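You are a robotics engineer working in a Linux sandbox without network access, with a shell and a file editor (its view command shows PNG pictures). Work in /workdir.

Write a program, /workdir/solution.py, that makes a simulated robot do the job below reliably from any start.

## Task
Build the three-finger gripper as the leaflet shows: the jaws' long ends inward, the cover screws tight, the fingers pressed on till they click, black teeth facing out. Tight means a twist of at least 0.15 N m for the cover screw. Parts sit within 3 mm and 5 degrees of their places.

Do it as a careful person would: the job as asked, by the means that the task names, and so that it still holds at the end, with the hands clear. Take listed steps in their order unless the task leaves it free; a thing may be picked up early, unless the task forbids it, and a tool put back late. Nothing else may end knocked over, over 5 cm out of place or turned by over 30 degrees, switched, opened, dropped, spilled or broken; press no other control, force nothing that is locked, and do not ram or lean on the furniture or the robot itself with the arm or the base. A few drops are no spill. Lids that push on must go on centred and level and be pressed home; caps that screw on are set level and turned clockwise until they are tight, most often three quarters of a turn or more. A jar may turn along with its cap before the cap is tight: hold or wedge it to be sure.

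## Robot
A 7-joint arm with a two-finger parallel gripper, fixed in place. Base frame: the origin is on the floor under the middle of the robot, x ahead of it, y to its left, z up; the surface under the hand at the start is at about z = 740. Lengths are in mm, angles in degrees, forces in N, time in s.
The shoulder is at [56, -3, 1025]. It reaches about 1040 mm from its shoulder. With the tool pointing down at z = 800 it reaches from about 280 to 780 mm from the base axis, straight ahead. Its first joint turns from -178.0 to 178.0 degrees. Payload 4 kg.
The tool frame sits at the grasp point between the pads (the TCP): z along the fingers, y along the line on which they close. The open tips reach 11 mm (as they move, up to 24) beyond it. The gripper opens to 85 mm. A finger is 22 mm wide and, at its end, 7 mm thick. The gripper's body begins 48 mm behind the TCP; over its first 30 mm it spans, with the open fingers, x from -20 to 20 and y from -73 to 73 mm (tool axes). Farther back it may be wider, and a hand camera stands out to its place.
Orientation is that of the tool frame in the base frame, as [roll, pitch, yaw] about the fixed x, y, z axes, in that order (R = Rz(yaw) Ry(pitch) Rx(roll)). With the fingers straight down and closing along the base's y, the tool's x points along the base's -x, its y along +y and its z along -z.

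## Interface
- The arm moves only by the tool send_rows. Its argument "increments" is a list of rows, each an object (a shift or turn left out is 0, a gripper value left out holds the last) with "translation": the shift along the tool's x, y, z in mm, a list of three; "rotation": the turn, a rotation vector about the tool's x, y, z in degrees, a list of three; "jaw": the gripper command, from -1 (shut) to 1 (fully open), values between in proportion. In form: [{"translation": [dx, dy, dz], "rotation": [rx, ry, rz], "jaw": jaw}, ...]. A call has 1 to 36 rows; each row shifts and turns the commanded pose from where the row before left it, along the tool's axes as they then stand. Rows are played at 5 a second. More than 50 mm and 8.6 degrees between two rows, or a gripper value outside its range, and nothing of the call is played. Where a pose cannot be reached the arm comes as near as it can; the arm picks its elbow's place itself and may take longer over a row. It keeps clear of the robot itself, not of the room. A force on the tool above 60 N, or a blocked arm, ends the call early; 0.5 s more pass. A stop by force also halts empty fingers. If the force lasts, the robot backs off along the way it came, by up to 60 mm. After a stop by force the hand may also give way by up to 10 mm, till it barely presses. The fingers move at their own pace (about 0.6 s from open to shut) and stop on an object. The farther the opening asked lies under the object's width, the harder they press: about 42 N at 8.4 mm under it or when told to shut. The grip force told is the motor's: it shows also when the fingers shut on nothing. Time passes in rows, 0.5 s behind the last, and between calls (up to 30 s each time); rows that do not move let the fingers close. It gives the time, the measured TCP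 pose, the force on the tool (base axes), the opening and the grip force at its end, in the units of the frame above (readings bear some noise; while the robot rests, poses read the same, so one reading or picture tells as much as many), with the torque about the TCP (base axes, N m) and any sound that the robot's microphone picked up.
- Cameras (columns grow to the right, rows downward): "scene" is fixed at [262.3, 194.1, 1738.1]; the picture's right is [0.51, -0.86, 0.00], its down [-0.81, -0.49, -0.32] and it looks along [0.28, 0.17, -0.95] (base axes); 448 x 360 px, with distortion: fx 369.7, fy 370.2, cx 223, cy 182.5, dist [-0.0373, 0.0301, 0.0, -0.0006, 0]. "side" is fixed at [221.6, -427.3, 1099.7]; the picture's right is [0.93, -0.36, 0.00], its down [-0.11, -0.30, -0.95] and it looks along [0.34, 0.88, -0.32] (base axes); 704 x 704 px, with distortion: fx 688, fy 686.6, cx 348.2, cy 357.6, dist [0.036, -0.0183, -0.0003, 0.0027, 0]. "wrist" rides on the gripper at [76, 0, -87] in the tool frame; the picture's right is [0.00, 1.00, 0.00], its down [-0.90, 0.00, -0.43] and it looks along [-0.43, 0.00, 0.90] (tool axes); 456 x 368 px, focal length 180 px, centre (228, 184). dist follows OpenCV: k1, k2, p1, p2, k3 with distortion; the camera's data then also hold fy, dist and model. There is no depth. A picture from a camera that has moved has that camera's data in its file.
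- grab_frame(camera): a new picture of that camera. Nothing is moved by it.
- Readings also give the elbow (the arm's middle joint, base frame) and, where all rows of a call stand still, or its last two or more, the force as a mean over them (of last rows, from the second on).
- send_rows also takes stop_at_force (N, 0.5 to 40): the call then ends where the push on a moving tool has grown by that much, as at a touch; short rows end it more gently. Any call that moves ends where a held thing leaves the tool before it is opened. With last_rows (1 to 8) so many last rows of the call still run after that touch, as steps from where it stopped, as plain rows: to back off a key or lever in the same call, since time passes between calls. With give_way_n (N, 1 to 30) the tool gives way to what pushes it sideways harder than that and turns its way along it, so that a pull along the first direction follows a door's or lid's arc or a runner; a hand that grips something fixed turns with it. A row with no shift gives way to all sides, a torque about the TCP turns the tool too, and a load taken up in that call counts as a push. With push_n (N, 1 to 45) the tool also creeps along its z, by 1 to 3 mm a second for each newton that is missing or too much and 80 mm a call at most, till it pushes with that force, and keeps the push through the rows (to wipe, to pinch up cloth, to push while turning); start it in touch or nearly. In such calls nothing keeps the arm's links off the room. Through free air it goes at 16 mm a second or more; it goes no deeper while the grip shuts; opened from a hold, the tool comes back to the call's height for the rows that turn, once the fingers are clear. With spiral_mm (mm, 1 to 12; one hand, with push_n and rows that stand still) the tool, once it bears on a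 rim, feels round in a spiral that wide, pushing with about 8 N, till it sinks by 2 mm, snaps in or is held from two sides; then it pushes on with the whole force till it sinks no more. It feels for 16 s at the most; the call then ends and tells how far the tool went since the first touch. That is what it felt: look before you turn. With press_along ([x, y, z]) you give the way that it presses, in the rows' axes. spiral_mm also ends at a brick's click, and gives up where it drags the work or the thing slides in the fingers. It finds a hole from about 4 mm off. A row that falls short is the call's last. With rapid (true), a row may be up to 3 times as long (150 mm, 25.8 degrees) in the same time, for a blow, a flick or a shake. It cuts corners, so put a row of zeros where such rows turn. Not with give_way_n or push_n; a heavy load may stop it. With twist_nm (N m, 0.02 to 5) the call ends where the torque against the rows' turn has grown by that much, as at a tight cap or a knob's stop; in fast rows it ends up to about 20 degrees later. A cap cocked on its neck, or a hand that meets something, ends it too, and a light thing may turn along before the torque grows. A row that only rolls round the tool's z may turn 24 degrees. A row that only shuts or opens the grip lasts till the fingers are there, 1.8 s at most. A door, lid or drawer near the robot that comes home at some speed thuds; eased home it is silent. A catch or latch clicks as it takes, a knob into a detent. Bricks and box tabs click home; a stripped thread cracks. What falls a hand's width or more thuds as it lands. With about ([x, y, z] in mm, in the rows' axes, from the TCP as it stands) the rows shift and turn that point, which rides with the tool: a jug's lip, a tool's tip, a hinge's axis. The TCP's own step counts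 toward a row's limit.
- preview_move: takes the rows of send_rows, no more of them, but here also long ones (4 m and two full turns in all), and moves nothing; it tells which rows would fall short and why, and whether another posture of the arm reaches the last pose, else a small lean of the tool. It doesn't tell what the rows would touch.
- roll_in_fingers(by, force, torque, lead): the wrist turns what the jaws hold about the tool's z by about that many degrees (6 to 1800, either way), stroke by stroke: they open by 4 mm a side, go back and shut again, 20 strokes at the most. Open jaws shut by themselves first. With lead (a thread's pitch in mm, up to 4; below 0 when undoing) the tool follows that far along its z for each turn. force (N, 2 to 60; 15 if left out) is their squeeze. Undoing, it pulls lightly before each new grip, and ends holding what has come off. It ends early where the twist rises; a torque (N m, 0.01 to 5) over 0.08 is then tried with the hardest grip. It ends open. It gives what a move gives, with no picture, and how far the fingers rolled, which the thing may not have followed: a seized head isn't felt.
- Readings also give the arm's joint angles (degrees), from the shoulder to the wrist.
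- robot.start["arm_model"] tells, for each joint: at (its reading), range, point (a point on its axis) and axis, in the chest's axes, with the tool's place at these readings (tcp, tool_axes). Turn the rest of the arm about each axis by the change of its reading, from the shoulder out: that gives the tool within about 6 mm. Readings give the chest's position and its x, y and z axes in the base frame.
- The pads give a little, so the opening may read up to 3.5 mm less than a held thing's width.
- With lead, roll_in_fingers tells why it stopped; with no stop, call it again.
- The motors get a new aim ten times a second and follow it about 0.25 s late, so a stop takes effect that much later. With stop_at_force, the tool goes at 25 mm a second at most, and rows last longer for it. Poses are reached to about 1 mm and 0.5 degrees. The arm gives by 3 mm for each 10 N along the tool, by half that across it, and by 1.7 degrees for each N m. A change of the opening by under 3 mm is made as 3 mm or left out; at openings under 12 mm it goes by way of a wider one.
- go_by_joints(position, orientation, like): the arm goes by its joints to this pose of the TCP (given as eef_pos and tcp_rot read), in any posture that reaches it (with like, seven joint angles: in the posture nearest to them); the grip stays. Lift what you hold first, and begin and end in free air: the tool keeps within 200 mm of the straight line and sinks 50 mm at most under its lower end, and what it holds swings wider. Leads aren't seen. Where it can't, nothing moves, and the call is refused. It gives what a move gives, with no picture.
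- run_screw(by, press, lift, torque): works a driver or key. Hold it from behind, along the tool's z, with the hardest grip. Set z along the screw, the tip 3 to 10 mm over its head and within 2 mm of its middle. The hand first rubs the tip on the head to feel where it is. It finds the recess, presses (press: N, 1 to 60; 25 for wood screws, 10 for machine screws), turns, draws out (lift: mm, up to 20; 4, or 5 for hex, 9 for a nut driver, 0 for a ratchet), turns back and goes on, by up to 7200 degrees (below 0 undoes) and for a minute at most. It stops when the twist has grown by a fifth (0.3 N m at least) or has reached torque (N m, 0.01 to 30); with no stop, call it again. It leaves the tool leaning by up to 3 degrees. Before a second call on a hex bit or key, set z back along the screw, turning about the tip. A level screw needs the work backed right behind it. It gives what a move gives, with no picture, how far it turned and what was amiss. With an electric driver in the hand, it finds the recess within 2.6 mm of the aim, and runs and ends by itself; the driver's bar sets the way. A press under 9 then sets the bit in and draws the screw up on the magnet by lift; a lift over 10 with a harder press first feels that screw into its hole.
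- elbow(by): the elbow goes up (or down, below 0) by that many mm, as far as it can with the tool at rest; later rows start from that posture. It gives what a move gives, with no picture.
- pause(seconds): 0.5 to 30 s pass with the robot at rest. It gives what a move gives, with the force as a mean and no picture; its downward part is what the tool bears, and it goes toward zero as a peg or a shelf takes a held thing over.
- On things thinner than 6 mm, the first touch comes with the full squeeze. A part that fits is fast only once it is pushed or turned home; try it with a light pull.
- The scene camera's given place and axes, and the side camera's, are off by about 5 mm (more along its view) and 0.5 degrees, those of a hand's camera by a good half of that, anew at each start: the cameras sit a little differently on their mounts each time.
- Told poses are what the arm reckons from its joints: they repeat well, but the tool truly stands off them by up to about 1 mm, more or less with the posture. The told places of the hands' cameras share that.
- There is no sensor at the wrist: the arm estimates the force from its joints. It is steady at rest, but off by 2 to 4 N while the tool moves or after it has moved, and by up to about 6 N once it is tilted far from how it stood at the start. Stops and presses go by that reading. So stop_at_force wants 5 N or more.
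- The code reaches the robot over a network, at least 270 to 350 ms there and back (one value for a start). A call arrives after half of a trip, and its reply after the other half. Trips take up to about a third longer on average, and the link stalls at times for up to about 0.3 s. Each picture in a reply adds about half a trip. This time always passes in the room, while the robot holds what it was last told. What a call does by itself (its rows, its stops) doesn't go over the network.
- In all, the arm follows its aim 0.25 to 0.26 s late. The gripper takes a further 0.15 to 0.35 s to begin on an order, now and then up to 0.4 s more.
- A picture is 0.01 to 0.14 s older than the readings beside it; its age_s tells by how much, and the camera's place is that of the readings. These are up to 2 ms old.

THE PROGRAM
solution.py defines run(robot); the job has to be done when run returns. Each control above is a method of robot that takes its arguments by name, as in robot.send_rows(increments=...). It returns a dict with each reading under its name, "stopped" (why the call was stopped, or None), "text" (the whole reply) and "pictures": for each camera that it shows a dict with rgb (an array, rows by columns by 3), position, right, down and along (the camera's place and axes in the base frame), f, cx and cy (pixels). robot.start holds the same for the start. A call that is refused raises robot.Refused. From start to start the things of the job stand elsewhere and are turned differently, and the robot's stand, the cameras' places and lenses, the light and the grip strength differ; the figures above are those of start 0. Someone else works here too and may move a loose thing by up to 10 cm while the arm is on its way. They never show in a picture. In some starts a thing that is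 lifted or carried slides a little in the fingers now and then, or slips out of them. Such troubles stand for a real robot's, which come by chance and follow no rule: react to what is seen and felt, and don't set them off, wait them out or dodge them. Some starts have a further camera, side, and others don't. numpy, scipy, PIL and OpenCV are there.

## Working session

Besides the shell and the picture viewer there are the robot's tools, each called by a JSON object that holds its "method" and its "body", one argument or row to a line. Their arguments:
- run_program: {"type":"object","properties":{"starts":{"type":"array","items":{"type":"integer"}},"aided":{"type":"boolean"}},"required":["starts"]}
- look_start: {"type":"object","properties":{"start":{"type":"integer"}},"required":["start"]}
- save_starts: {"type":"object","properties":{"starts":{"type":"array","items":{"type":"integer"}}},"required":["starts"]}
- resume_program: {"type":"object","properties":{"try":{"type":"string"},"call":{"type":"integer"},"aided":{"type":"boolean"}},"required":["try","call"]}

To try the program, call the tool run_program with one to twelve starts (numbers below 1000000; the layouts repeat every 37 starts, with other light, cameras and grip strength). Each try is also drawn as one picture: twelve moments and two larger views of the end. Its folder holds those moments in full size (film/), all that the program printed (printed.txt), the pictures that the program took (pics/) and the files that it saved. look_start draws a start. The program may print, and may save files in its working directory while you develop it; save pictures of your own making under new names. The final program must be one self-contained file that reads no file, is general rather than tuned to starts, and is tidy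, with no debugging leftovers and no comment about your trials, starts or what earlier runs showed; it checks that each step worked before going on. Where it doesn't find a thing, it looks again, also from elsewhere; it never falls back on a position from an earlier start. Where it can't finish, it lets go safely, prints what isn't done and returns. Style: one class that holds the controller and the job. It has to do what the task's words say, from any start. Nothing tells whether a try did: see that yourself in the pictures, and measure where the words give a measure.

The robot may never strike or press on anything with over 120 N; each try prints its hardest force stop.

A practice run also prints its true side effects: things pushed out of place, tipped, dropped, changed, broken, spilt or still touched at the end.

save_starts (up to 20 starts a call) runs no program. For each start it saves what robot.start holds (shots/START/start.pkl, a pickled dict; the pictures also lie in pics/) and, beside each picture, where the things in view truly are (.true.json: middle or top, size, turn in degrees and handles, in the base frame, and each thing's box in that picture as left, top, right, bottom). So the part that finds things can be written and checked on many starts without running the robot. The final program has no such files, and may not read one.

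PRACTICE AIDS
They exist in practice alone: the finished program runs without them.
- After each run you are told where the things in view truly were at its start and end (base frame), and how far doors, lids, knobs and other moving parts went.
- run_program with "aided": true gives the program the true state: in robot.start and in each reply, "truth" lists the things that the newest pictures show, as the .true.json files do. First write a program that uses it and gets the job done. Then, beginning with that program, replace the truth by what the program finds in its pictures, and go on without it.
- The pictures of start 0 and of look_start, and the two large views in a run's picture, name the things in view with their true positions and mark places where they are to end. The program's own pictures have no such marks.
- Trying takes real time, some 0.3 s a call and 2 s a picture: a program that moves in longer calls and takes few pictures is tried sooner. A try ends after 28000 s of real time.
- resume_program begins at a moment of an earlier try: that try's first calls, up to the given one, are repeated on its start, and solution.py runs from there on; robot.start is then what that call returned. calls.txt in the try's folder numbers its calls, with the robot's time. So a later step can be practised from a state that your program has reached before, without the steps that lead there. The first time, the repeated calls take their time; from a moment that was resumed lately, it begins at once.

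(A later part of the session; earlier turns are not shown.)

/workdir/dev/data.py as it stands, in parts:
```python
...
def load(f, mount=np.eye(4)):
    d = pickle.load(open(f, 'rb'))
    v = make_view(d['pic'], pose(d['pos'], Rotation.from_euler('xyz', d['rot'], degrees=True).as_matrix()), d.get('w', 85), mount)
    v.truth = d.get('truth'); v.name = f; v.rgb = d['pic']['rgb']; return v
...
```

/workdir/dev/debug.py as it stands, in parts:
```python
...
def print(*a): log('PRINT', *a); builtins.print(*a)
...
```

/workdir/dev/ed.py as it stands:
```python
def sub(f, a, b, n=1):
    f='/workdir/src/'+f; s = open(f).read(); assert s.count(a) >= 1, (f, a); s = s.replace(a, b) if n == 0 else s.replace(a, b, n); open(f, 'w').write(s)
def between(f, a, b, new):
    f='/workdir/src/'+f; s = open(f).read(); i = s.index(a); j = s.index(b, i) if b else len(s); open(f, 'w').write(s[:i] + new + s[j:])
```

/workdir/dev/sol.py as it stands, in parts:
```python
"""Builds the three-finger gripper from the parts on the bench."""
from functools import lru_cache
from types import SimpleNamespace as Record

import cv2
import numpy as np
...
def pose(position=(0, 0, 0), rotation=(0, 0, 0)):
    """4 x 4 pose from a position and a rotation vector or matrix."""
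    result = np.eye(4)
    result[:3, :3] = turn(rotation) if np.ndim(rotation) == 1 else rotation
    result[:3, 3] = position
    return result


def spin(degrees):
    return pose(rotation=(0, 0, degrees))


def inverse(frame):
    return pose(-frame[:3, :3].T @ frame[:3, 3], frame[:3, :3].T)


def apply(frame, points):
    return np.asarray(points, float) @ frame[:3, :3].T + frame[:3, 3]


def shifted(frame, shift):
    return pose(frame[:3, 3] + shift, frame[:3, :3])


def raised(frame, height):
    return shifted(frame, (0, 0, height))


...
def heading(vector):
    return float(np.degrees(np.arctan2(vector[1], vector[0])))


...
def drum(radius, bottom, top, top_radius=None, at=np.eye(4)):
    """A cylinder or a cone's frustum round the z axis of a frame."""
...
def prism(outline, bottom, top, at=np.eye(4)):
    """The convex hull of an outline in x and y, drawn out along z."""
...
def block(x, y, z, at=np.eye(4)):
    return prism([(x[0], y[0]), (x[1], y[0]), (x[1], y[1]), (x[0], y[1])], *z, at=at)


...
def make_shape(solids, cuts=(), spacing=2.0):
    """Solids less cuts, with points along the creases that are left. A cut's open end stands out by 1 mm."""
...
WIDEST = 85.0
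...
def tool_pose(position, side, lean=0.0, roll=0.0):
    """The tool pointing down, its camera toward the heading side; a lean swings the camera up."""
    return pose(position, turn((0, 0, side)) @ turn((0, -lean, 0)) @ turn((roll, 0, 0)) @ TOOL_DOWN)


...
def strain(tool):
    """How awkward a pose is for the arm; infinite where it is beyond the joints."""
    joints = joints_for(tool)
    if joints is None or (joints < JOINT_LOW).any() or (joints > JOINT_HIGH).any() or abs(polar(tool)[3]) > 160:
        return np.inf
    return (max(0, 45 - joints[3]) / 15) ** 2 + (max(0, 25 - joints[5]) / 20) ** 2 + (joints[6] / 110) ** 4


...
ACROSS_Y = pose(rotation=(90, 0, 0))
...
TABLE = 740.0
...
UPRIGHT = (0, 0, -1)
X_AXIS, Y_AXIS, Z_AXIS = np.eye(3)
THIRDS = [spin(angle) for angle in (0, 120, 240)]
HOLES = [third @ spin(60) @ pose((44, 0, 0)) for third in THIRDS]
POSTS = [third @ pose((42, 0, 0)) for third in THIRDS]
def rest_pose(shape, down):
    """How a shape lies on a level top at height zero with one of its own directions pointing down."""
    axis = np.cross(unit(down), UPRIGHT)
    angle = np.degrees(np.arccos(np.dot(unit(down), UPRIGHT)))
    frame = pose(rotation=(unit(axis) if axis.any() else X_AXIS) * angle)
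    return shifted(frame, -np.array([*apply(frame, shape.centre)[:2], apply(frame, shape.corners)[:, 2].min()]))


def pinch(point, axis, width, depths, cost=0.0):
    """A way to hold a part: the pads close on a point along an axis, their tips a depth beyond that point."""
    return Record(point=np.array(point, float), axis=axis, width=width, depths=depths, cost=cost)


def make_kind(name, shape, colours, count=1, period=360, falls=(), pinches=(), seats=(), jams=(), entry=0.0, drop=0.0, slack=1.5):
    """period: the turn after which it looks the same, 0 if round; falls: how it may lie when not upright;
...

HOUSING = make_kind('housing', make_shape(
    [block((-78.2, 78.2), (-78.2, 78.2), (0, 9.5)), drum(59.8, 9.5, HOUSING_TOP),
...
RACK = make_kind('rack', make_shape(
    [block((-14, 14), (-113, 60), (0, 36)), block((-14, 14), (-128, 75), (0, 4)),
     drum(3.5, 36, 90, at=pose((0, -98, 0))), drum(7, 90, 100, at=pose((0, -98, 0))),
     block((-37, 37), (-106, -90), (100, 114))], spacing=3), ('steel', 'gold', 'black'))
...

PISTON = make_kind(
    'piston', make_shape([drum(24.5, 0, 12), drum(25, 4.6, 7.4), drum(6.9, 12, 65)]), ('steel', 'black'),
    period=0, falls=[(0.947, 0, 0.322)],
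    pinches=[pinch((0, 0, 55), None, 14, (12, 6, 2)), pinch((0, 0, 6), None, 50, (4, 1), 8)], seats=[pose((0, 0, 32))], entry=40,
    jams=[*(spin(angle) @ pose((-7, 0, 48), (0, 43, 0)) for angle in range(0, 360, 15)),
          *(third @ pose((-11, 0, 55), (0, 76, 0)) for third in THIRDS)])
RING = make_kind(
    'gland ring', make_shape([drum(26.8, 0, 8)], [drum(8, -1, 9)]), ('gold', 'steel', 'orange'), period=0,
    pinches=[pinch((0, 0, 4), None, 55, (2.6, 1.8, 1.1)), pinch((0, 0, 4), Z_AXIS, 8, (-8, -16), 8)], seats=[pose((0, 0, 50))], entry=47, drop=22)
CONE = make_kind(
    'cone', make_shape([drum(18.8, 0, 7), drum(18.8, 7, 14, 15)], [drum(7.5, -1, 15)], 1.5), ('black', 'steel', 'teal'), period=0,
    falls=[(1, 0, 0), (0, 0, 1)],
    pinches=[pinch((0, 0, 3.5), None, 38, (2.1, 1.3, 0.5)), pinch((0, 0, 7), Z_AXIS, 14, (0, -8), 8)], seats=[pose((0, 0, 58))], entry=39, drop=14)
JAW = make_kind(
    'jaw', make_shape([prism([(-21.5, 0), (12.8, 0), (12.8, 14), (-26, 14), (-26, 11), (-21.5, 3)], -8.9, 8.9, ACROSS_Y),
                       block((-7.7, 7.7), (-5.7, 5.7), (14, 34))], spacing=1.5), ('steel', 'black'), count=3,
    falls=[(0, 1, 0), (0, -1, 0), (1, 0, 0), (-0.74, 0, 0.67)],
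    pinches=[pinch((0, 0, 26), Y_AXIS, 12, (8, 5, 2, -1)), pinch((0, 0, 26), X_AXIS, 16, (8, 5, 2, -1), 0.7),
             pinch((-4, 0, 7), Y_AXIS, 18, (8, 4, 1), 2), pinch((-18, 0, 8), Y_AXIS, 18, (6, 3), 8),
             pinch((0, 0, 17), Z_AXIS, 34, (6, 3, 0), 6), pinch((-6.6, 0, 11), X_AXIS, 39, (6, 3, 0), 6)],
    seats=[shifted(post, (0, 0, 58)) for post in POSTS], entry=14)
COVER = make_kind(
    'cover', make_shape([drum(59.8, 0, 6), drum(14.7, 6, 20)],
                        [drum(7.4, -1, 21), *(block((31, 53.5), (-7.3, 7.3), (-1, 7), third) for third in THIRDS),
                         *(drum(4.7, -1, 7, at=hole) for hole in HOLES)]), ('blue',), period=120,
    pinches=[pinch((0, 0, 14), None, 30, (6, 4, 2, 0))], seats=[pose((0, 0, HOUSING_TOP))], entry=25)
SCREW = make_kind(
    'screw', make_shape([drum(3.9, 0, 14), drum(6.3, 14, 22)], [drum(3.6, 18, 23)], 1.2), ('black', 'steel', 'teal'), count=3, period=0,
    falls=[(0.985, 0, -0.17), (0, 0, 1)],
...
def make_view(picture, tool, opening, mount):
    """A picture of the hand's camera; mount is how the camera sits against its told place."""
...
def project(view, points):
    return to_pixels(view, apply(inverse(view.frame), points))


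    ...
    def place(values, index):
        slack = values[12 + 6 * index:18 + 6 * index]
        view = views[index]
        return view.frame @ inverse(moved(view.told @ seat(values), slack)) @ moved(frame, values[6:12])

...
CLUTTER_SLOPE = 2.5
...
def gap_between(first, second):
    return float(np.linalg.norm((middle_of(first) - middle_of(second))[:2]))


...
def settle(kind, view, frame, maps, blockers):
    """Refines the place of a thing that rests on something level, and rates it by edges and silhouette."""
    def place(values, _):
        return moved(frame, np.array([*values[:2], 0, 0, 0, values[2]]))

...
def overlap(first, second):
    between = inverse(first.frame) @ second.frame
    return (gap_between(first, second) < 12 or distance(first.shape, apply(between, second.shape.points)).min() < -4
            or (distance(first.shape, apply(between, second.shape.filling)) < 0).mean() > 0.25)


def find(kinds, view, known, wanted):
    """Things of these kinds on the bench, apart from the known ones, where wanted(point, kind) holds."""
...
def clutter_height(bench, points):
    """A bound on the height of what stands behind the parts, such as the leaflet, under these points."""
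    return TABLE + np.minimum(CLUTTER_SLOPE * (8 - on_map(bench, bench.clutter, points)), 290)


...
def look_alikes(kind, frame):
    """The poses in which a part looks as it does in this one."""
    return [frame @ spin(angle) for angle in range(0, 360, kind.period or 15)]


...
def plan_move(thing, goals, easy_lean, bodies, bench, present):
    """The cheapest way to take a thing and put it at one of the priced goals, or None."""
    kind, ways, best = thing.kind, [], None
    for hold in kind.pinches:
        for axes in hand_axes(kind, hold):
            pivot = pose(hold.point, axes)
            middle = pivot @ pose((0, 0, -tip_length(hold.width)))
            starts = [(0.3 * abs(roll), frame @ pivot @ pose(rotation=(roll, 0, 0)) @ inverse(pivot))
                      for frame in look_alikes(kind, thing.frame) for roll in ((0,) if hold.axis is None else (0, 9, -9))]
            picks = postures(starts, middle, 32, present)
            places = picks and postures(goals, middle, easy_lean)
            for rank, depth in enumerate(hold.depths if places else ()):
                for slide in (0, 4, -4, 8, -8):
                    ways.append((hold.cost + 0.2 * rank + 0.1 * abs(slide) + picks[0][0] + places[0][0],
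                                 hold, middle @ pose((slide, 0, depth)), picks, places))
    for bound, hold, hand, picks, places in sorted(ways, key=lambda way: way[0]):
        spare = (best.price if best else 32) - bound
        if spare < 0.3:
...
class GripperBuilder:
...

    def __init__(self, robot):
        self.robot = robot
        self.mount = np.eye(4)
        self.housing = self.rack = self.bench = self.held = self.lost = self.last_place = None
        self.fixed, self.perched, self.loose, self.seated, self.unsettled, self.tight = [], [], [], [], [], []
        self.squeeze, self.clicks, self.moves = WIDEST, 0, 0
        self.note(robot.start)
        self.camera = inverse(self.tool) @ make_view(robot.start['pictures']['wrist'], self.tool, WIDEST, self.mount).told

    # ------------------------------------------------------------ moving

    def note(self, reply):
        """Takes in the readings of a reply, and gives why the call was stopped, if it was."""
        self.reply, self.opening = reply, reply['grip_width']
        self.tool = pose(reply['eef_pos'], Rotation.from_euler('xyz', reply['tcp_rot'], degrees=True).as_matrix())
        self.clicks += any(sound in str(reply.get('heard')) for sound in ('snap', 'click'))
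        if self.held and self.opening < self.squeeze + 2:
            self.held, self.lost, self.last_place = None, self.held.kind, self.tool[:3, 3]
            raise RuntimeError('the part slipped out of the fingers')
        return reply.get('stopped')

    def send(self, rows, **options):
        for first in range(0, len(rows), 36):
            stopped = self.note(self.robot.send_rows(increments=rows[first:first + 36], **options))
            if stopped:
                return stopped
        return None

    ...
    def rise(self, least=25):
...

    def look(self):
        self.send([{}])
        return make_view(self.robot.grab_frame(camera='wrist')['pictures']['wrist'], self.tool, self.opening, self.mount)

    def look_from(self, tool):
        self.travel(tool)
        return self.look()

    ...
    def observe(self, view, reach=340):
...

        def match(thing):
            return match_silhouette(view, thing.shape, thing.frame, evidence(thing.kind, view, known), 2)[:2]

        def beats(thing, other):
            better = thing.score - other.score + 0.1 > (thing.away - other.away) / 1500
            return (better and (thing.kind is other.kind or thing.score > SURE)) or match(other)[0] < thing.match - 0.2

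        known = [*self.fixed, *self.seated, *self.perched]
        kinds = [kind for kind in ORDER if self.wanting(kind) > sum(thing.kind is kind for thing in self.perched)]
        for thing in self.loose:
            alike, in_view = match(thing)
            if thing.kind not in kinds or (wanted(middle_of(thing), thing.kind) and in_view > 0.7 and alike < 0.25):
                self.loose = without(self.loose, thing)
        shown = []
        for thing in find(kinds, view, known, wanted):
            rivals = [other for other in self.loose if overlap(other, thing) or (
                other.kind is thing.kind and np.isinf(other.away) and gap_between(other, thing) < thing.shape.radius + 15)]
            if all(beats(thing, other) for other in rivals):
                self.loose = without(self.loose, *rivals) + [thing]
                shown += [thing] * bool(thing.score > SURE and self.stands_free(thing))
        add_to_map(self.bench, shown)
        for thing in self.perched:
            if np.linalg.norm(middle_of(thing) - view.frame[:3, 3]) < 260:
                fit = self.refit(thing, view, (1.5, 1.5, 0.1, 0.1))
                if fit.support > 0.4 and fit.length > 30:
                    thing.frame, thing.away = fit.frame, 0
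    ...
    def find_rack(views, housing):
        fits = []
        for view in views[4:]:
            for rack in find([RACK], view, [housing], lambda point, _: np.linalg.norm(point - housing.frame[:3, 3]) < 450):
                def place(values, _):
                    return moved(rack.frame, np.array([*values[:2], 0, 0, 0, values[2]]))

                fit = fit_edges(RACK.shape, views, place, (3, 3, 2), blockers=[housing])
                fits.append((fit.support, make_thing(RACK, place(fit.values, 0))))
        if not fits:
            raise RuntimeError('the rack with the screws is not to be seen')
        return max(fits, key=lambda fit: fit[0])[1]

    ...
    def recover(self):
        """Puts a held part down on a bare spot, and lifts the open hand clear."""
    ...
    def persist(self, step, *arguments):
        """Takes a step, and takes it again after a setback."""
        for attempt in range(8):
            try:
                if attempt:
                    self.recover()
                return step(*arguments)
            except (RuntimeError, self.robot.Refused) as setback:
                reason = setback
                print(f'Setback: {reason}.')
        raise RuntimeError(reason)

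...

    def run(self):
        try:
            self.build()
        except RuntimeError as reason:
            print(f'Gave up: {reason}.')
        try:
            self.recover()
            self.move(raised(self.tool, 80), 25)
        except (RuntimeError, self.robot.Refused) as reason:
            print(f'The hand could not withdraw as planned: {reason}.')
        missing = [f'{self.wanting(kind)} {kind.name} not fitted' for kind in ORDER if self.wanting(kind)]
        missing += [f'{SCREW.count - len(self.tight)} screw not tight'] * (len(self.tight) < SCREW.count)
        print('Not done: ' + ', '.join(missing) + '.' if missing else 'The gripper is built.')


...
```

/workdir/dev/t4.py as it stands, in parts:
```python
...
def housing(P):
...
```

View /workdir/view/a.png

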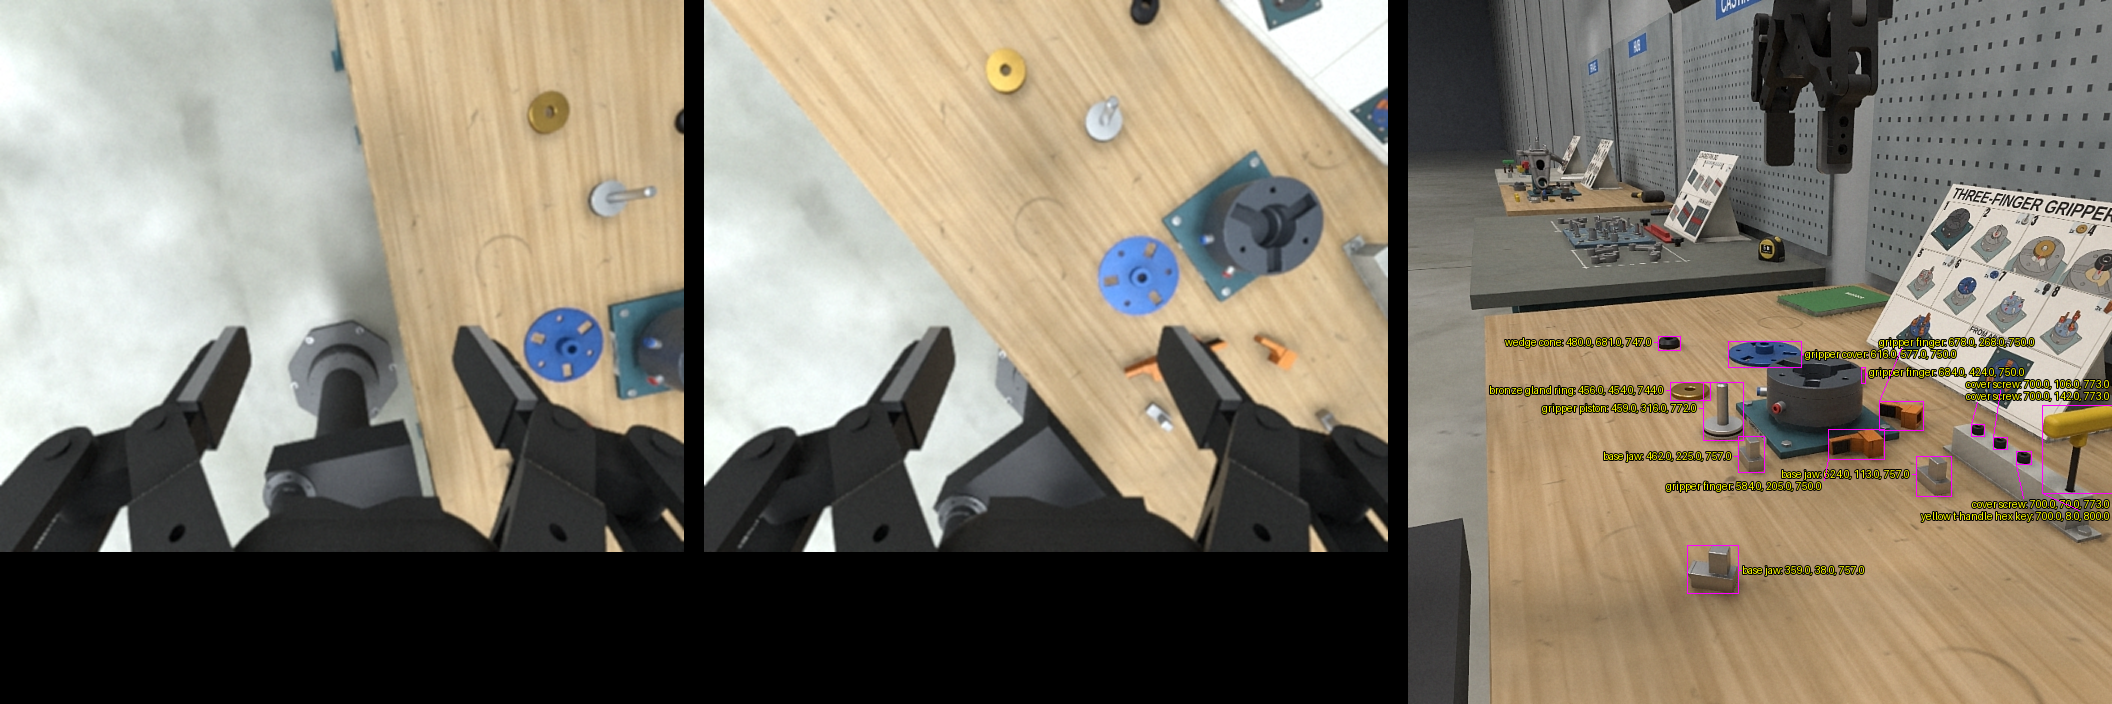

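```bash
cd /workdir/dev && awk 'length>120{print FILENAME":"FNR": "length": "$0}' ../src/*.py; cat > lint.py <<'E'
import ast,re,collections
src=open('/workdir/solution.py').read(); T=ast.parse(src)
words=collections.Counter(re.findall(r'[A-Za-z_]\w*',src))
for n in ast.walk(T):
    if isinstance(n,(ast.FunctionDef,ast.ClassDef)) and words[n.name]<2: print('unused def',n.name)
    if isinstance(n,ast.FunctionDef):
        st={x.id for x in ast.walk(n) if isinstance(x,ast.Name) and isinstance(x.ctx,ast.Store)}|{a.arg for a in n.args.args}
        ld={x.id for x in ast.walk(n) if isinstance(x,ast.Name) and isinstance(x.ctx,ast.Load)}
        if st-ld-{'_','self'}: print(n.name,'unused',st-ld-{'_','self'})
for n in T.body:
    if isinstance(n,ast.Assign):
        for x in ast.walk(n):
            if isinstance(x,ast.Name) and isinstance(x.ctx,ast.Store) and words[x.id]<2: print('unused const',x.id)
at={x.attr for x in ast.walk(T) if isinstance(x,ast.Attribute) and isinstance(x.ctx,ast.Load)}
for n in ast.walk(T):
    if isinstance(n,ast.Attribute) and isinstance(n.ctx,ast.Store) and n.attr not in at: print('unused attr',n.attr)
    if isinstance(n,ast.Call) and getattr(n.func,'id','')=='Record':
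        for k in n.keywords:
            if k.arg not in at: print('unused field',k.arg)
E
python3 lint.py; python3 - <<'E'
import pickle,glob,numpy as np
S=set()
for f in glob.glob('/workdir/shots/*/start.pkl'):
    d=pickle.load(open(f,'rb')); S.add((tuple(np.round(d['chest position'])),tuple(np.round(np.array(d['chest axes']).ravel(),2)),round(d['grip_width']),tuple(sorted(d['pictures']))))
for s in S: print(s)
E
```

```text
../src/10_geo.py:59: 123:     corners = [(size * np.cos(a), size * np.sin(a), z) for size, z in ((radius, bottom), (top_radius, top)) for a in angle]
../src/30_parts.py:26: 130: def make_kind(name, shape, colours, count=1, period=360, falls=(), pinches=(), seats=(), jams=(), entry=0.0, drop=0.0, slack=1.5):
../src/30_parts.py:31: 127:     return Record(name=name, shape=shape, colours=colours, count=count, period=period, pinches=pinches, seats=seats, jams=jams,
../src/30_parts.py:52: 129:     pinches=[pinch((0, 0, 55), None, 14, (12, 6, 2)), pinch((0, 0, 6), None, 50, (4, 1), 8)], seats=[pose((0, 0, 32))], entry=40,
../src/30_parts.py:57: 146:     pinches=[pinch((0, 0, 4), None, 55, (2.6, 1.8, 1.1)), pinch((0, 0, 4), Z_AXIS, 8, (-8, -16), 8)], seats=[pose((0, 0, 50))], entry=47, drop=22)
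../src/30_parts.py:59: 130:     'cone', make_shape([drum(18.8, 0, 7), drum(18.8, 7, 14, 15)], [drum(7.5, -1, 15)], 1.5), ('black', 'steel', 'teal'), period=0,
../src/30_parts.py:61: 147:     pinches=[pinch((0, 0, 3.5), None, 38, (2.1, 1.3, 0.5)), pinch((0, 0, 7), Z_AXIS, 14, (0, -8), 8)], seats=[pose((0, 0, 58))], entry=39, drop=14)
../src/30_parts.py:63: 121:     'jaw', make_shape([prism([(-21.5, 0), (12.8, 0), (12.8, 14), (-26, 14), (-26, 11), (-21.5, 3)], -8.9, 8.9, ACROSS_Y),
../src/30_parts.py:76: 136:     'screw', make_shape([drum(3.9, 0, 14), drum(6.3, 14, 22)], [drum(3.6, 18, 23)], 1.2), ('black', 'steel', 'teal'), count=3, period=0,
../src/40_vision.py:98: 124:             slopes.append(np.array([((project(view, apply(place(values + nudge, index), points)) - pixels) * normals).sum(1)
../src/50_finding.py:111: 122:     return max((settle(kind, view, frame, maps, blockers) for frame in good), key=lambda thing: thing.score, default=None)
../src/50_finding.py:118: 122:     _, labels, boxes, middles = cv2.connectedComponentsWithStats(cv2.morphologyEx(seeds, cv2.MORPH_OPEN, np.ones((2, 2))))
../src/60_planning.py:28: 124:         least = min(least, points[:, 2].min() - TABLE, (points[:, 2] - clutter_height(bench, points)).min() / CLUTTER_SLOPE)
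../src/60_planning.py:68: 125:             price += max(strain(tool), strain(raised(tool, 80))) + (lean / easy_lean) ** 2 + min((roll / 8.6) ** 2, roll / 5)
../src/60_planning.py:105: 122:                       for frame in look_alikes(kind, thing.frame) for roll in ((0,) if hold.axis is None else (0, 9, -9))]
../src/60_planning.py:154: 121:     return [(price + abs(angle - 90) / 10, pose(spot) @ spin(heading(spot) + side * angle - heading(rest[:3, 2])) @ rest)
../src/60_planning.py:181: 125:             for tool in sorted((tool_pose(top - back * way, heading(way) + side) for side in range(0, 360, 90)), key=strain):
../src/60_planning.py:205: 121:     radii = np.array([np.linalg.norm(corners[:, :2] - middle, axis=1).max() for corners, middle in zip(pieces, middles)])
../src/70_job.py:18: 122:         self.camera = inverse(self.tool) @ make_view(robot.start['pictures']['wrist'], self.tool, WIDEST, self.mount).told
../src/70_job.py:132: 121:         return make_view(self.robot.grab_frame(camera='wrist')['pictures']['wrist'], self.tool, self.opening, self.mount)
../src/70_job.py:167: 123:                 other.kind is thing.kind and np.isinf(other.away) and gap_between(other, thing) < thing.shape.radius + 15)]
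../src/70_job.py:216: 121:         """Finds the housing, learns on it how the camera sits, and then finds the rack, the parts and the bare bench."""
../src/70_job.py:240: 123:             for rack in find([RACK], view, [housing], lambda point, _: np.linalg.norm(point - housing.frame[:3, 3]) < 450):
../src/70_job.py:284: 121:         """Looks for one more part round the place where it was last, all over the bench, and on the housing and rack."""
../src/70_job.py:342: 122:         """Hovers over the part of a kind that is best to take and checks it from there; gives the plan if all is well."""
../src/70_job.py:451: 123:         """Lets the held part down into its place, feeling for the way where it catches; true once it is within a slack."""
../src/70_job.py:514: 121:         """Turns a screw clockwise in the hardest grip; true if its corners prised the pads apart as it turns no more."""
../src/70_job.py:526: 122:         """Turns a screw in until the grip has twice slipped round its head, which takes well over the twist asked for."""
unused def __init__
((np.float64(0.0), np.float64(-0.0), np.float64(1024.0)), (np.float64(1.0), np.float64(0.0), np.float64(0.0), np.float64(-0.0), np.float64(1.0), np.float64(0.0), np.float64(0.0), np.float64(0.0), np.float64(1.0)), 85, ('scene', 'side', 'wrist'))
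((np.float64(0.0), np.float64(0.0), np.float64(1025.0)), (np.float64(1.0), np.float64(0.0), np.float64(0.0), np.float64(-0.0), np.float64(1.0), np.float64(0.0), np.float64(0.0), np.float64(0.0), np.float64(1.0)), 85, ('scene', 'side', 'wrist'))
```

```bash
cd /workdir/dev && cp sol.py /tmp/sol_before.py && python3 - <<'E'
from ed import *
sub('10_geo.py','''    corners = [(size * np.cos(a), size * np.sin(a), z) for size, z in ((radius, bottom), (top_radius, top)) for a in angle]
''','''    corners = [(size * np.cos(a), size * np.sin(a), z)
               for size, z in ((radius, bottom), (top_radius, top)) for a in angle]
''')
between('30_parts.py','def make_kind(','HOUSING = ','''def make_kind(name, shape, colours, count=1, period=360, falls=(), pinches=(), seats=(), jams=(),
              entry=0.0, drop=0.0, slack=1.5):
    """A kind of part.

    period: the turn after which it looks the same, 0 if it is round
    falls: its own directions that may point down when it is not upright
    seats: its places in the housing's frame
    jams: poses in the housing in which only its edges show it
    entry: how far above a seat it first meets something
    drop: how far above a seat the fingers have to let it go
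    slack: how far above that it may come to a stop
    """
    rests = [rest_pose(shape, down) for down in (UPRIGHT, *falls)]
    return Record(name=name, shape=shape, colours=colours, count=count, period=period, rests=rests, pinches=pinches,
                  seats=seats, jams=jams, entry=entry, drop=drop, slack=slack)


''')
between('30_parts.py','PISTON = make_kind(','COVER = make_kind(','''PISTON = make_kind(
    'piston', make_shape([drum(24.5, 0, 12), drum(25, 4.6, 7.4), drum(6.9, 12, 65)]),
    ('steel', 'black'), period=0, falls=[(0.947, 0, 0.322)],
    pinches=[pinch((0, 0, 55), None, 14, (12, 6, 2)), pinch((0, 0, 6), None, 50, (4, 1), 8)],
    seats=[pose((0, 0, 32))], entry=40,
    jams=[*(spin(angle) @ pose((-7, 0, 48), (0, 43, 0)) for angle in range(0, 360, 15)),
          *(third @ pose((-11, 0, 55), (0, 76, 0)) for third in THIRDS)])
RING = make_kind(
    'gland ring', make_shape([drum(26.8, 0, 8)], [drum(8, -1, 9)]),
    ('gold', 'steel', 'orange'), period=0,
    pinches=[pinch((0, 0, 4), None, 55, (2.6, 1.8, 1.1)), pinch((0, 0, 4), Z_AXIS, 8, (-8, -16), 8)],
    seats=[pose((0, 0, 50))], entry=47, drop=22)
CONE = make_kind(
    'cone', make_shape([drum(18.8, 0, 7), drum(18.8, 7, 14, 15)], [drum(7.5, -1, 15)], 1.5),
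    ('black', 'steel', 'teal'), period=0, falls=[(1, 0, 0), (0, 0, 1)],
    pinches=[pinch((0, 0, 3.5), None, 38, (2.1, 1.3, 0.5)), pinch((0, 0, 7), Z_AXIS, 14, (0, -8), 8)],
    seats=[pose((0, 0, 58))], entry=39, drop=14)
JAW = make_kind(
    'jaw', make_shape([prism([(-21.5, 0), (12.8, 0), (12.8, 14), (-26, 14), (-26, 11), (-21.5, 3)],
                             -8.9, 8.9, ACROSS_Y),
                       block((-7.7, 7.7), (-5.7, 5.7), (14, 34))], spacing=1.5),
    ('steel', 'black'), count=3, falls=[(0, 1, 0), (0, -1, 0), (1, 0, 0), (-0.74, 0, 0.67)],
    pinches=[pinch((0, 0, 26), Y_AXIS, 12, (8, 5, 2, -1)), pinch((0, 0, 26), X_AXIS, 16, (8, 5, 2, -1), 0.7),
             pinch((-4, 0, 7), Y_AXIS, 18, (8, 4, 1), 2), pinch((-18, 0, 8), Y_AXIS, 18, (6, 3), 8),
             pinch((0, 0, 17), Z_AXIS, 34, (6, 3, 0), 6), pinch((-6.6, 0, 11), X_AXIS, 39, (6, 3, 0), 6)],
    seats=[shifted(post, (0, 0, 58)) for post in POSTS], entry=14)
''')
sub('30_parts.py','''for hole in HOLES)]), ('blue',), period=120,
    pinches=[pinch((0, 0, 14), None, 30, (6, 4, 2, 0))], seats=''','''for hole in HOLES)]),
    ('blue',), period=120,
    pinches=[pinch((0, 0, 14), None, 30, (6, 4, 2, 0))],
    seats=''')
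sub('30_parts.py',''', 1.2), ('black', 'steel', 'teal'), count=3, period=0,
    falls=''',''', 1.2),
    ('black', 'steel', 'teal'), count=3, period=0, falls=''')
sub('40_vision.py','''            slopes.append(np.array([((project(view, apply(place(values + nudge, index), points)) - pixels) * normals).sum(1)
                                    for nudge in 0.01 * np.eye(len(values))]).T / 0.01)
''','''            nudged = [project(view, apply(place(values + nudge, index), points))
                      for nudge in 0.01 * np.eye(len(values))]
            slopes.append(((nudged - pixels) * normals).sum(2).T / 0.01)
''')
sub('50_finding.py','''    return max((settle(kind, view, frame, maps, blockers) for frame in good), key=lambda thing: thing.score, default=None)
''','''    fits = [settle(kind, view, frame, maps, blockers) for frame in good]
    return max(fits, key=lambda thing: thing.score, default=None)
''')
sub('50_finding.py','''    _, labels, boxes, middles = cv2.connectedComponentsWithStats(cv2.morphologyEx(seeds, cv2.MORPH_OPEN, np.ones((2, 2))))
''','''    seeds = cv2.morphologyEx(seeds, cv2.MORPH_OPEN, np.ones((2, 2)))
    _, labels, boxes, middles = cv2.connectedComponentsWithStats(seeds)
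''')
sub('60_planning.py','''        least = min(least, points[:, 2].min() - TABLE, (points[:, 2] - clutter_height(bench, points)).min() / CLUTTER_SLOPE)
''','''        over_clutter = (points[:, 2] - clutter_height(bench, points)).min() / CLUTTER_SLOPE
        least = min(least, points[:, 2].min() - TABLE, over_clutter)
''')
sub('60_planning.py','''            price += max(strain(tool), strain(raised(tool, 80))) + (lean / easy_lean) ** 2 + min((roll / 8.6) ** 2, roll / 5)
''','''            price += max(strain(tool), strain(raised(tool, 80)))
            price += (lean / easy_lean) ** 2 + min((roll / 8.6) ** 2, roll / 5)
''')
sub('60_planning.py','''            starts = [(0.3 * abs(roll), frame @ pivot @ pose(rotation=(roll, 0, 0)) @ inverse(pivot))
                      for frame in look_alikes(kind, thing.frame) for roll in ((0,) if hold.axis is None else (0, 9, -9))]
''','''            rolls = (0,) if hold.axis is None else (0, 9, -9)
            starts = [(0.3 * abs(roll), frame @ pivot @ pose(rotation=(roll, 0, 0)) @ inverse(pivot))
                      for frame in look_alikes(kind, thing.frame) for roll in rolls]
''')
sub('60_planning.py','''    return [(price + abs(angle - 90) / 10, pose(spot) @ spin(heading(spot) + side * angle - heading(rest[:3, 2])) @ rest)
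''','''    return [(price + abs(angle - 90) / 10,
             pose(spot) @ spin(heading(spot) + side * angle - heading(rest[:3, 2])) @ rest)
''')
sub('60_planning.py','''            for tool in sorted((tool_pose(top - back * way, heading(way) + side) for side in range(0, 360, 90)), key=strain):
''','''            tools = [tool_pose(top - back * way, heading(way) + side) for side in range(0, 360, 90)]
            for tool in sorted(tools, key=strain):
''')
sub('60_planning.py','''    radii = np.array([np.linalg.norm(corners[:, :2] - middle, axis=1).max() for corners, middle in zip(pieces, middles)])
''','''    radii = np.array([np.linalg.norm(corners[:, :2] - middle, axis=1).max()
                      for corners, middle in zip(pieces, middles)])
''')
J='70_job.py'
between(J,'    def __init__(self, robot):','    # ------------------------------------------------------------ moving','''    def __init__(self, robot):
        self.robot = robot
        self.setbacks = (RuntimeError, ValueError, cv2.error, robot.Refused)
        self.housing = self.rack = self.bench = None
        self.fixed = []         # the housing and the rack
        self.loose = []         # parts that lie on the bench
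        self.perched = []       # parts that rest on or against something else
        self.seated = []        # parts that are in their seats
        self.unsettled = []     # of these, those that are still to be pressed home
        self.tight = []         # and the screws that are tight
        self.held = None        # the part in the fingers
        self.lost = None        # the kind of a part that has to be looked for
        self.last_place = None  # where a part was last handled
        self.moves = 0          # how often parts were set down since one was last seated
        self.clicks = 0         # how many clicks have been heard
        self.squeeze = WIDEST   # the opening that was last asked for
        self.mount = np.eye(4)  # how the camera sits against its told place
        self.note(robot.start)
        self.camera = inverse(self.tool) @ self.view_of(robot.start).told

''')
between(J,'    def look(self):','    def look_from','''    def view_of(self, reply):
        return make_view(reply['pictures']['wrist'], self.tool, self.opening, self.mount)

    def look(self):
        self.send([{}])
        return self.view_of(self.robot.grab_frame(camera='wrist'))

''')
sub(J,'''            rivals = [other for other in self.loose if overlap(other, thing) or (
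                other.kind is thing.kind and np.isinf(other.away) and gap_between(other, thing) < thing.shape.radius + 15)]
''','''            rivals = [other for other in self.loose if overlap(other, thing) or set_down_as(thing, other)]
''')
sub(J,'''        known = [*self.fixed, *self.seated, *self.perched]
''','''        def set_down_as(thing, other):
            unseen = other.kind is thing.kind and np.isinf(other.away)
            return unseen and gap_between(other, thing) < thing.shape.radius + 15

        known = [*self.fixed, *self.seated, *self.perched]
''')
sub(J,'''"""Finds the housing, learns on it how the camera sits, and then finds the rack, the parts and the bare bench."""''','''"""Finds the housing, learns on it how the camera sits, and finds the rack, the parts and the bare bench."""''')
sub(J,'''        fits = []
        for view in views[4:]:
            for rack in find([RACK], view, [housing], lambda point, _: np.linalg.norm(point - housing.frame[:3, 3]) < 450):
''','''        def near_housing(point, _):
            return np.linalg.norm(point - housing.frame[:3, 3]) < 450

        fits = []
        for view in views[4:]:
            for rack in find([RACK], view, [housing], near_housing):
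''')
sub(J,'''"""Looks for one more part round the place where it was last, all over the bench, and on the housing and rack."""''','''"""Looks for one more part round its last place, all over the bench, and on the housing and the rack."""''')
sub(J,'''"""Hovers over the part of a kind that is best to take and checks it from there; gives the plan if all is well."""''','''"""Hovers over the part that is best to take and checks it from there; gives the plan if all is well."""''')
sub(J,'''"""Lets the held part down into its place, feeling for the way where it catches; true once it is within a slack."""''','''"""Lets the held part down into its place, feeling for the way where it catches; true once it is there."""''')
sub(J,'''"""Turns a screw clockwise in the hardest grip; true if its corners prised the pads apart as it turns no more."""''','''"""Turns a screw clockwise in the hardest grip; true if it stood fast, so that it prised the pads apart."""''')
sub(J,'''"""Turns a screw in until the grip has twice slipped round its head, which takes well over the twist asked for."""''','''"""Turns a screw in until the hardest grip has twice slipped round its head, and feels that it is down."""''')
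sub(J,'''            except (RuntimeError, self.robot.Refused) as setback:''','''            except self.setbacks as setback:''')
between(J,'    def run(self):','        missing = [','''    def withdraw(self):
        self.recover()
        self.rise(80)

    def run(self):
        for step in (self.build, lambda: self.persist(self.withdraw)):
            try:
                step()
            except RuntimeError as reason:
                print(f'Gave up: {reason}.')
''')
sub('00_head.py','''"""Builds the three-finger gripper from the parts on the bench."""''','''"""Builds the three-finger gripper from the parts on the bench.

The parts are found by fitting their shapes to the pictures of the hand's camera, and are put on in the leaflet's
order. Lengths are in mm and angles in degrees; a pose is a 4 x 4 matrix in the base frame.
"""''')
E
python3 build.py; awk 'length>120{print FILENAME":"FNR": "length": "$0}' ../src/*.py; python3 lint.py; sed -n 1,20p ../solution.py; tail -50 ../solution.py; cat build.py
```

```text
1713 lines
unused def __init__
"""Builds the three-finger gripper from the parts on the bench.

The parts are found by fitting their shapes to the pictures of the hand's camera, and are put on in the leaflet's
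order. Lengths are in mm and angles in degrees; a pose is a 4 x 4 matrix in the base frame.
"""
from functools import lru_cache
from types import SimpleNamespace as Record

import cv2
import numpy as np
from scipy import ndimage
from scipy.spatial.transform import Rotation


# ---------------------------------------------------------------- poses

def turn(vector):
    """Rotation matrix of a rotation vector in degrees."""
    return cv2.Rodrigues(np.radians(np.asarray(vector, float)))[0]

        """Puts a held part down on a bare spot, and lifts the open hand clear."""
        if self.held:
            self.rise(60)
            thing = make_thing(self.held.kind, self.tool @ self.held.grip)
            spot = free_spot(middle_of(thing), self.bodies(), self.bench)
            turned = spin(heading(spot) - heading(middle_of(thing))) @ thing.frame
            lowest = apply(turned, thing.shape.corners)[:, 2].min()
            goal = shifted(turned, spot - (*apply(turned, thing.shape.centre)[:2], lowest))
            self.travel(self.above(goal @ inverse(self.held.grip), 100))
            self.lower(raised(goal, -2) @ inverse(self.held.grip), 5)
            self.loose.append(self.let_go(min(self.opening + 14, WIDEST)))
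        self.rise()

    def persist(self, step, *arguments):
        """Takes a step, and takes it again after a setback."""
        for attempt in range(8):
            try:
                if attempt:
                    self.recover()
                return step(*arguments)
            except self.setbacks as setback:
                reason = setback
                print(f'Setback: {reason}.')
        raise RuntimeError(reason)

    def build(self):
        self.persist(self.survey)
        for kind in ORDER:
            self.install(kind)
            if kind is SCREW:
                for screw in [thing for thing in self.seated if thing.kind is SCREW]:
                    self.persist(self.tighten, screw)

    def withdraw(self):
        self.recover()
        self.rise(80)

    def run(self):
        for step in (self.build, lambda: self.persist(self.withdraw)):
            try:
                step()
            except RuntimeError as reason:
                print(f'Gave up: {reason}.')
        missing = [f'{self.wanting(kind)} {kind.name} not fitted' for kind in ORDER if self.wanting(kind)]
        missing += [f'{SCREW.count - len(self.tight)} screw not tight'] * (len(self.tight) < SCREW.count)
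        print('Not done: ' + ', '.join(missing) + '.' if missing else 'The gripper is built.')


def run(robot):
    GripperBuilder(robot).run()
import sys, glob
parts = sorted(glob.glob('/workdir/src/*.py'))
text = '\n\n'.join(open(p).read().rstrip('\n') + '\n' for p in parts)
open('/workdir/dev/sol.py', 'w').write(text)
for tail in sys.argv[1:]: text += '\n\n' + open(tail).read()
open('/workdir/solution.py', 'w').write(text)
print(text.count('\n'), 'lines')
```

```bash
cd /workdir/dev && grep -c "sink home" ../runs/02[3-9]_*/log.txt ../runs/030_*/log.txt | grep -v ":0"; cat > t1.py <<'E'
import re,glob,collections,numpy as np
D=collections.defaultdict(list)
for f in sorted(glob.glob('/workdir/runs/02[589]_*/log.txt')+glob.glob('/workdir/runs/030_*/log.txt')):
    last=None
    for l in open(f):
        if l.startswith('INSERT'): last=l.split(' [')[0][7:]
        if l.startswith('TIGHTEN'): last='tight'
        if l.startswith('FREE UP'): last='drag'
        if l.startswith('FEEL'): D[last].append(float(l.split()[1]))
for k,v in D.items(): print(k,len(v),np.percentile(v,[0,5,50,95,100]).round(1))
E
python3 t1.py; grep -h "^PRINT" ../runs/02[589]_*/log.txt ../runs/030_*/log.txt | sort | uniq -c
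```

```text
gland ring 43 [-0.6 -0.3 -0.1  0.4  0.8]
cone 44 [-1.1 -0.8 -0.4 -0.   0.6]
tight 129 [-0.5 -0.1  0.3  0.7  1.1]
drag 14 [-5.1 -4.8 -0.7  0.   0.1]
      1 PRINT Gave up: a piston does not get to its place.
      3 PRINT Gave up: a piston is nowhere to be seen.
      1 PRINT Gave up: the arm does not reach a pose.
      1 PRINT Not done: 1 jaw not fitted, 1 cover not fitted, 3 screw not fitted, 3 finger not fitted, 3 screw not tight.
      4 PRINT Not done: 1 piston not fitted, 1 gland ring not fitted, 1 cone not fitted, 3 jaw not fitted, 1 cover not fitted, 3 screw not fitted, 3 finger not fitted, 3 screw not tight.
     24 PRINT Setback: a piston is nowhere to be seen.
    165 PRINT Setback: test drop.
     12 PRINT Setback: the arm does not reach a pose.
      1 PRINT Setback: the finger does not go home.
      3 PRINT Setback: the finger has shifted in the fingers.
      3 PRINT Setback: the jaw does not go home.
     39 PRINT Setback: the part slipped out of the fingers.
      1 PRINT Setback: there is no way to take the jaw.
     43 PRINT The gripper is built.
```

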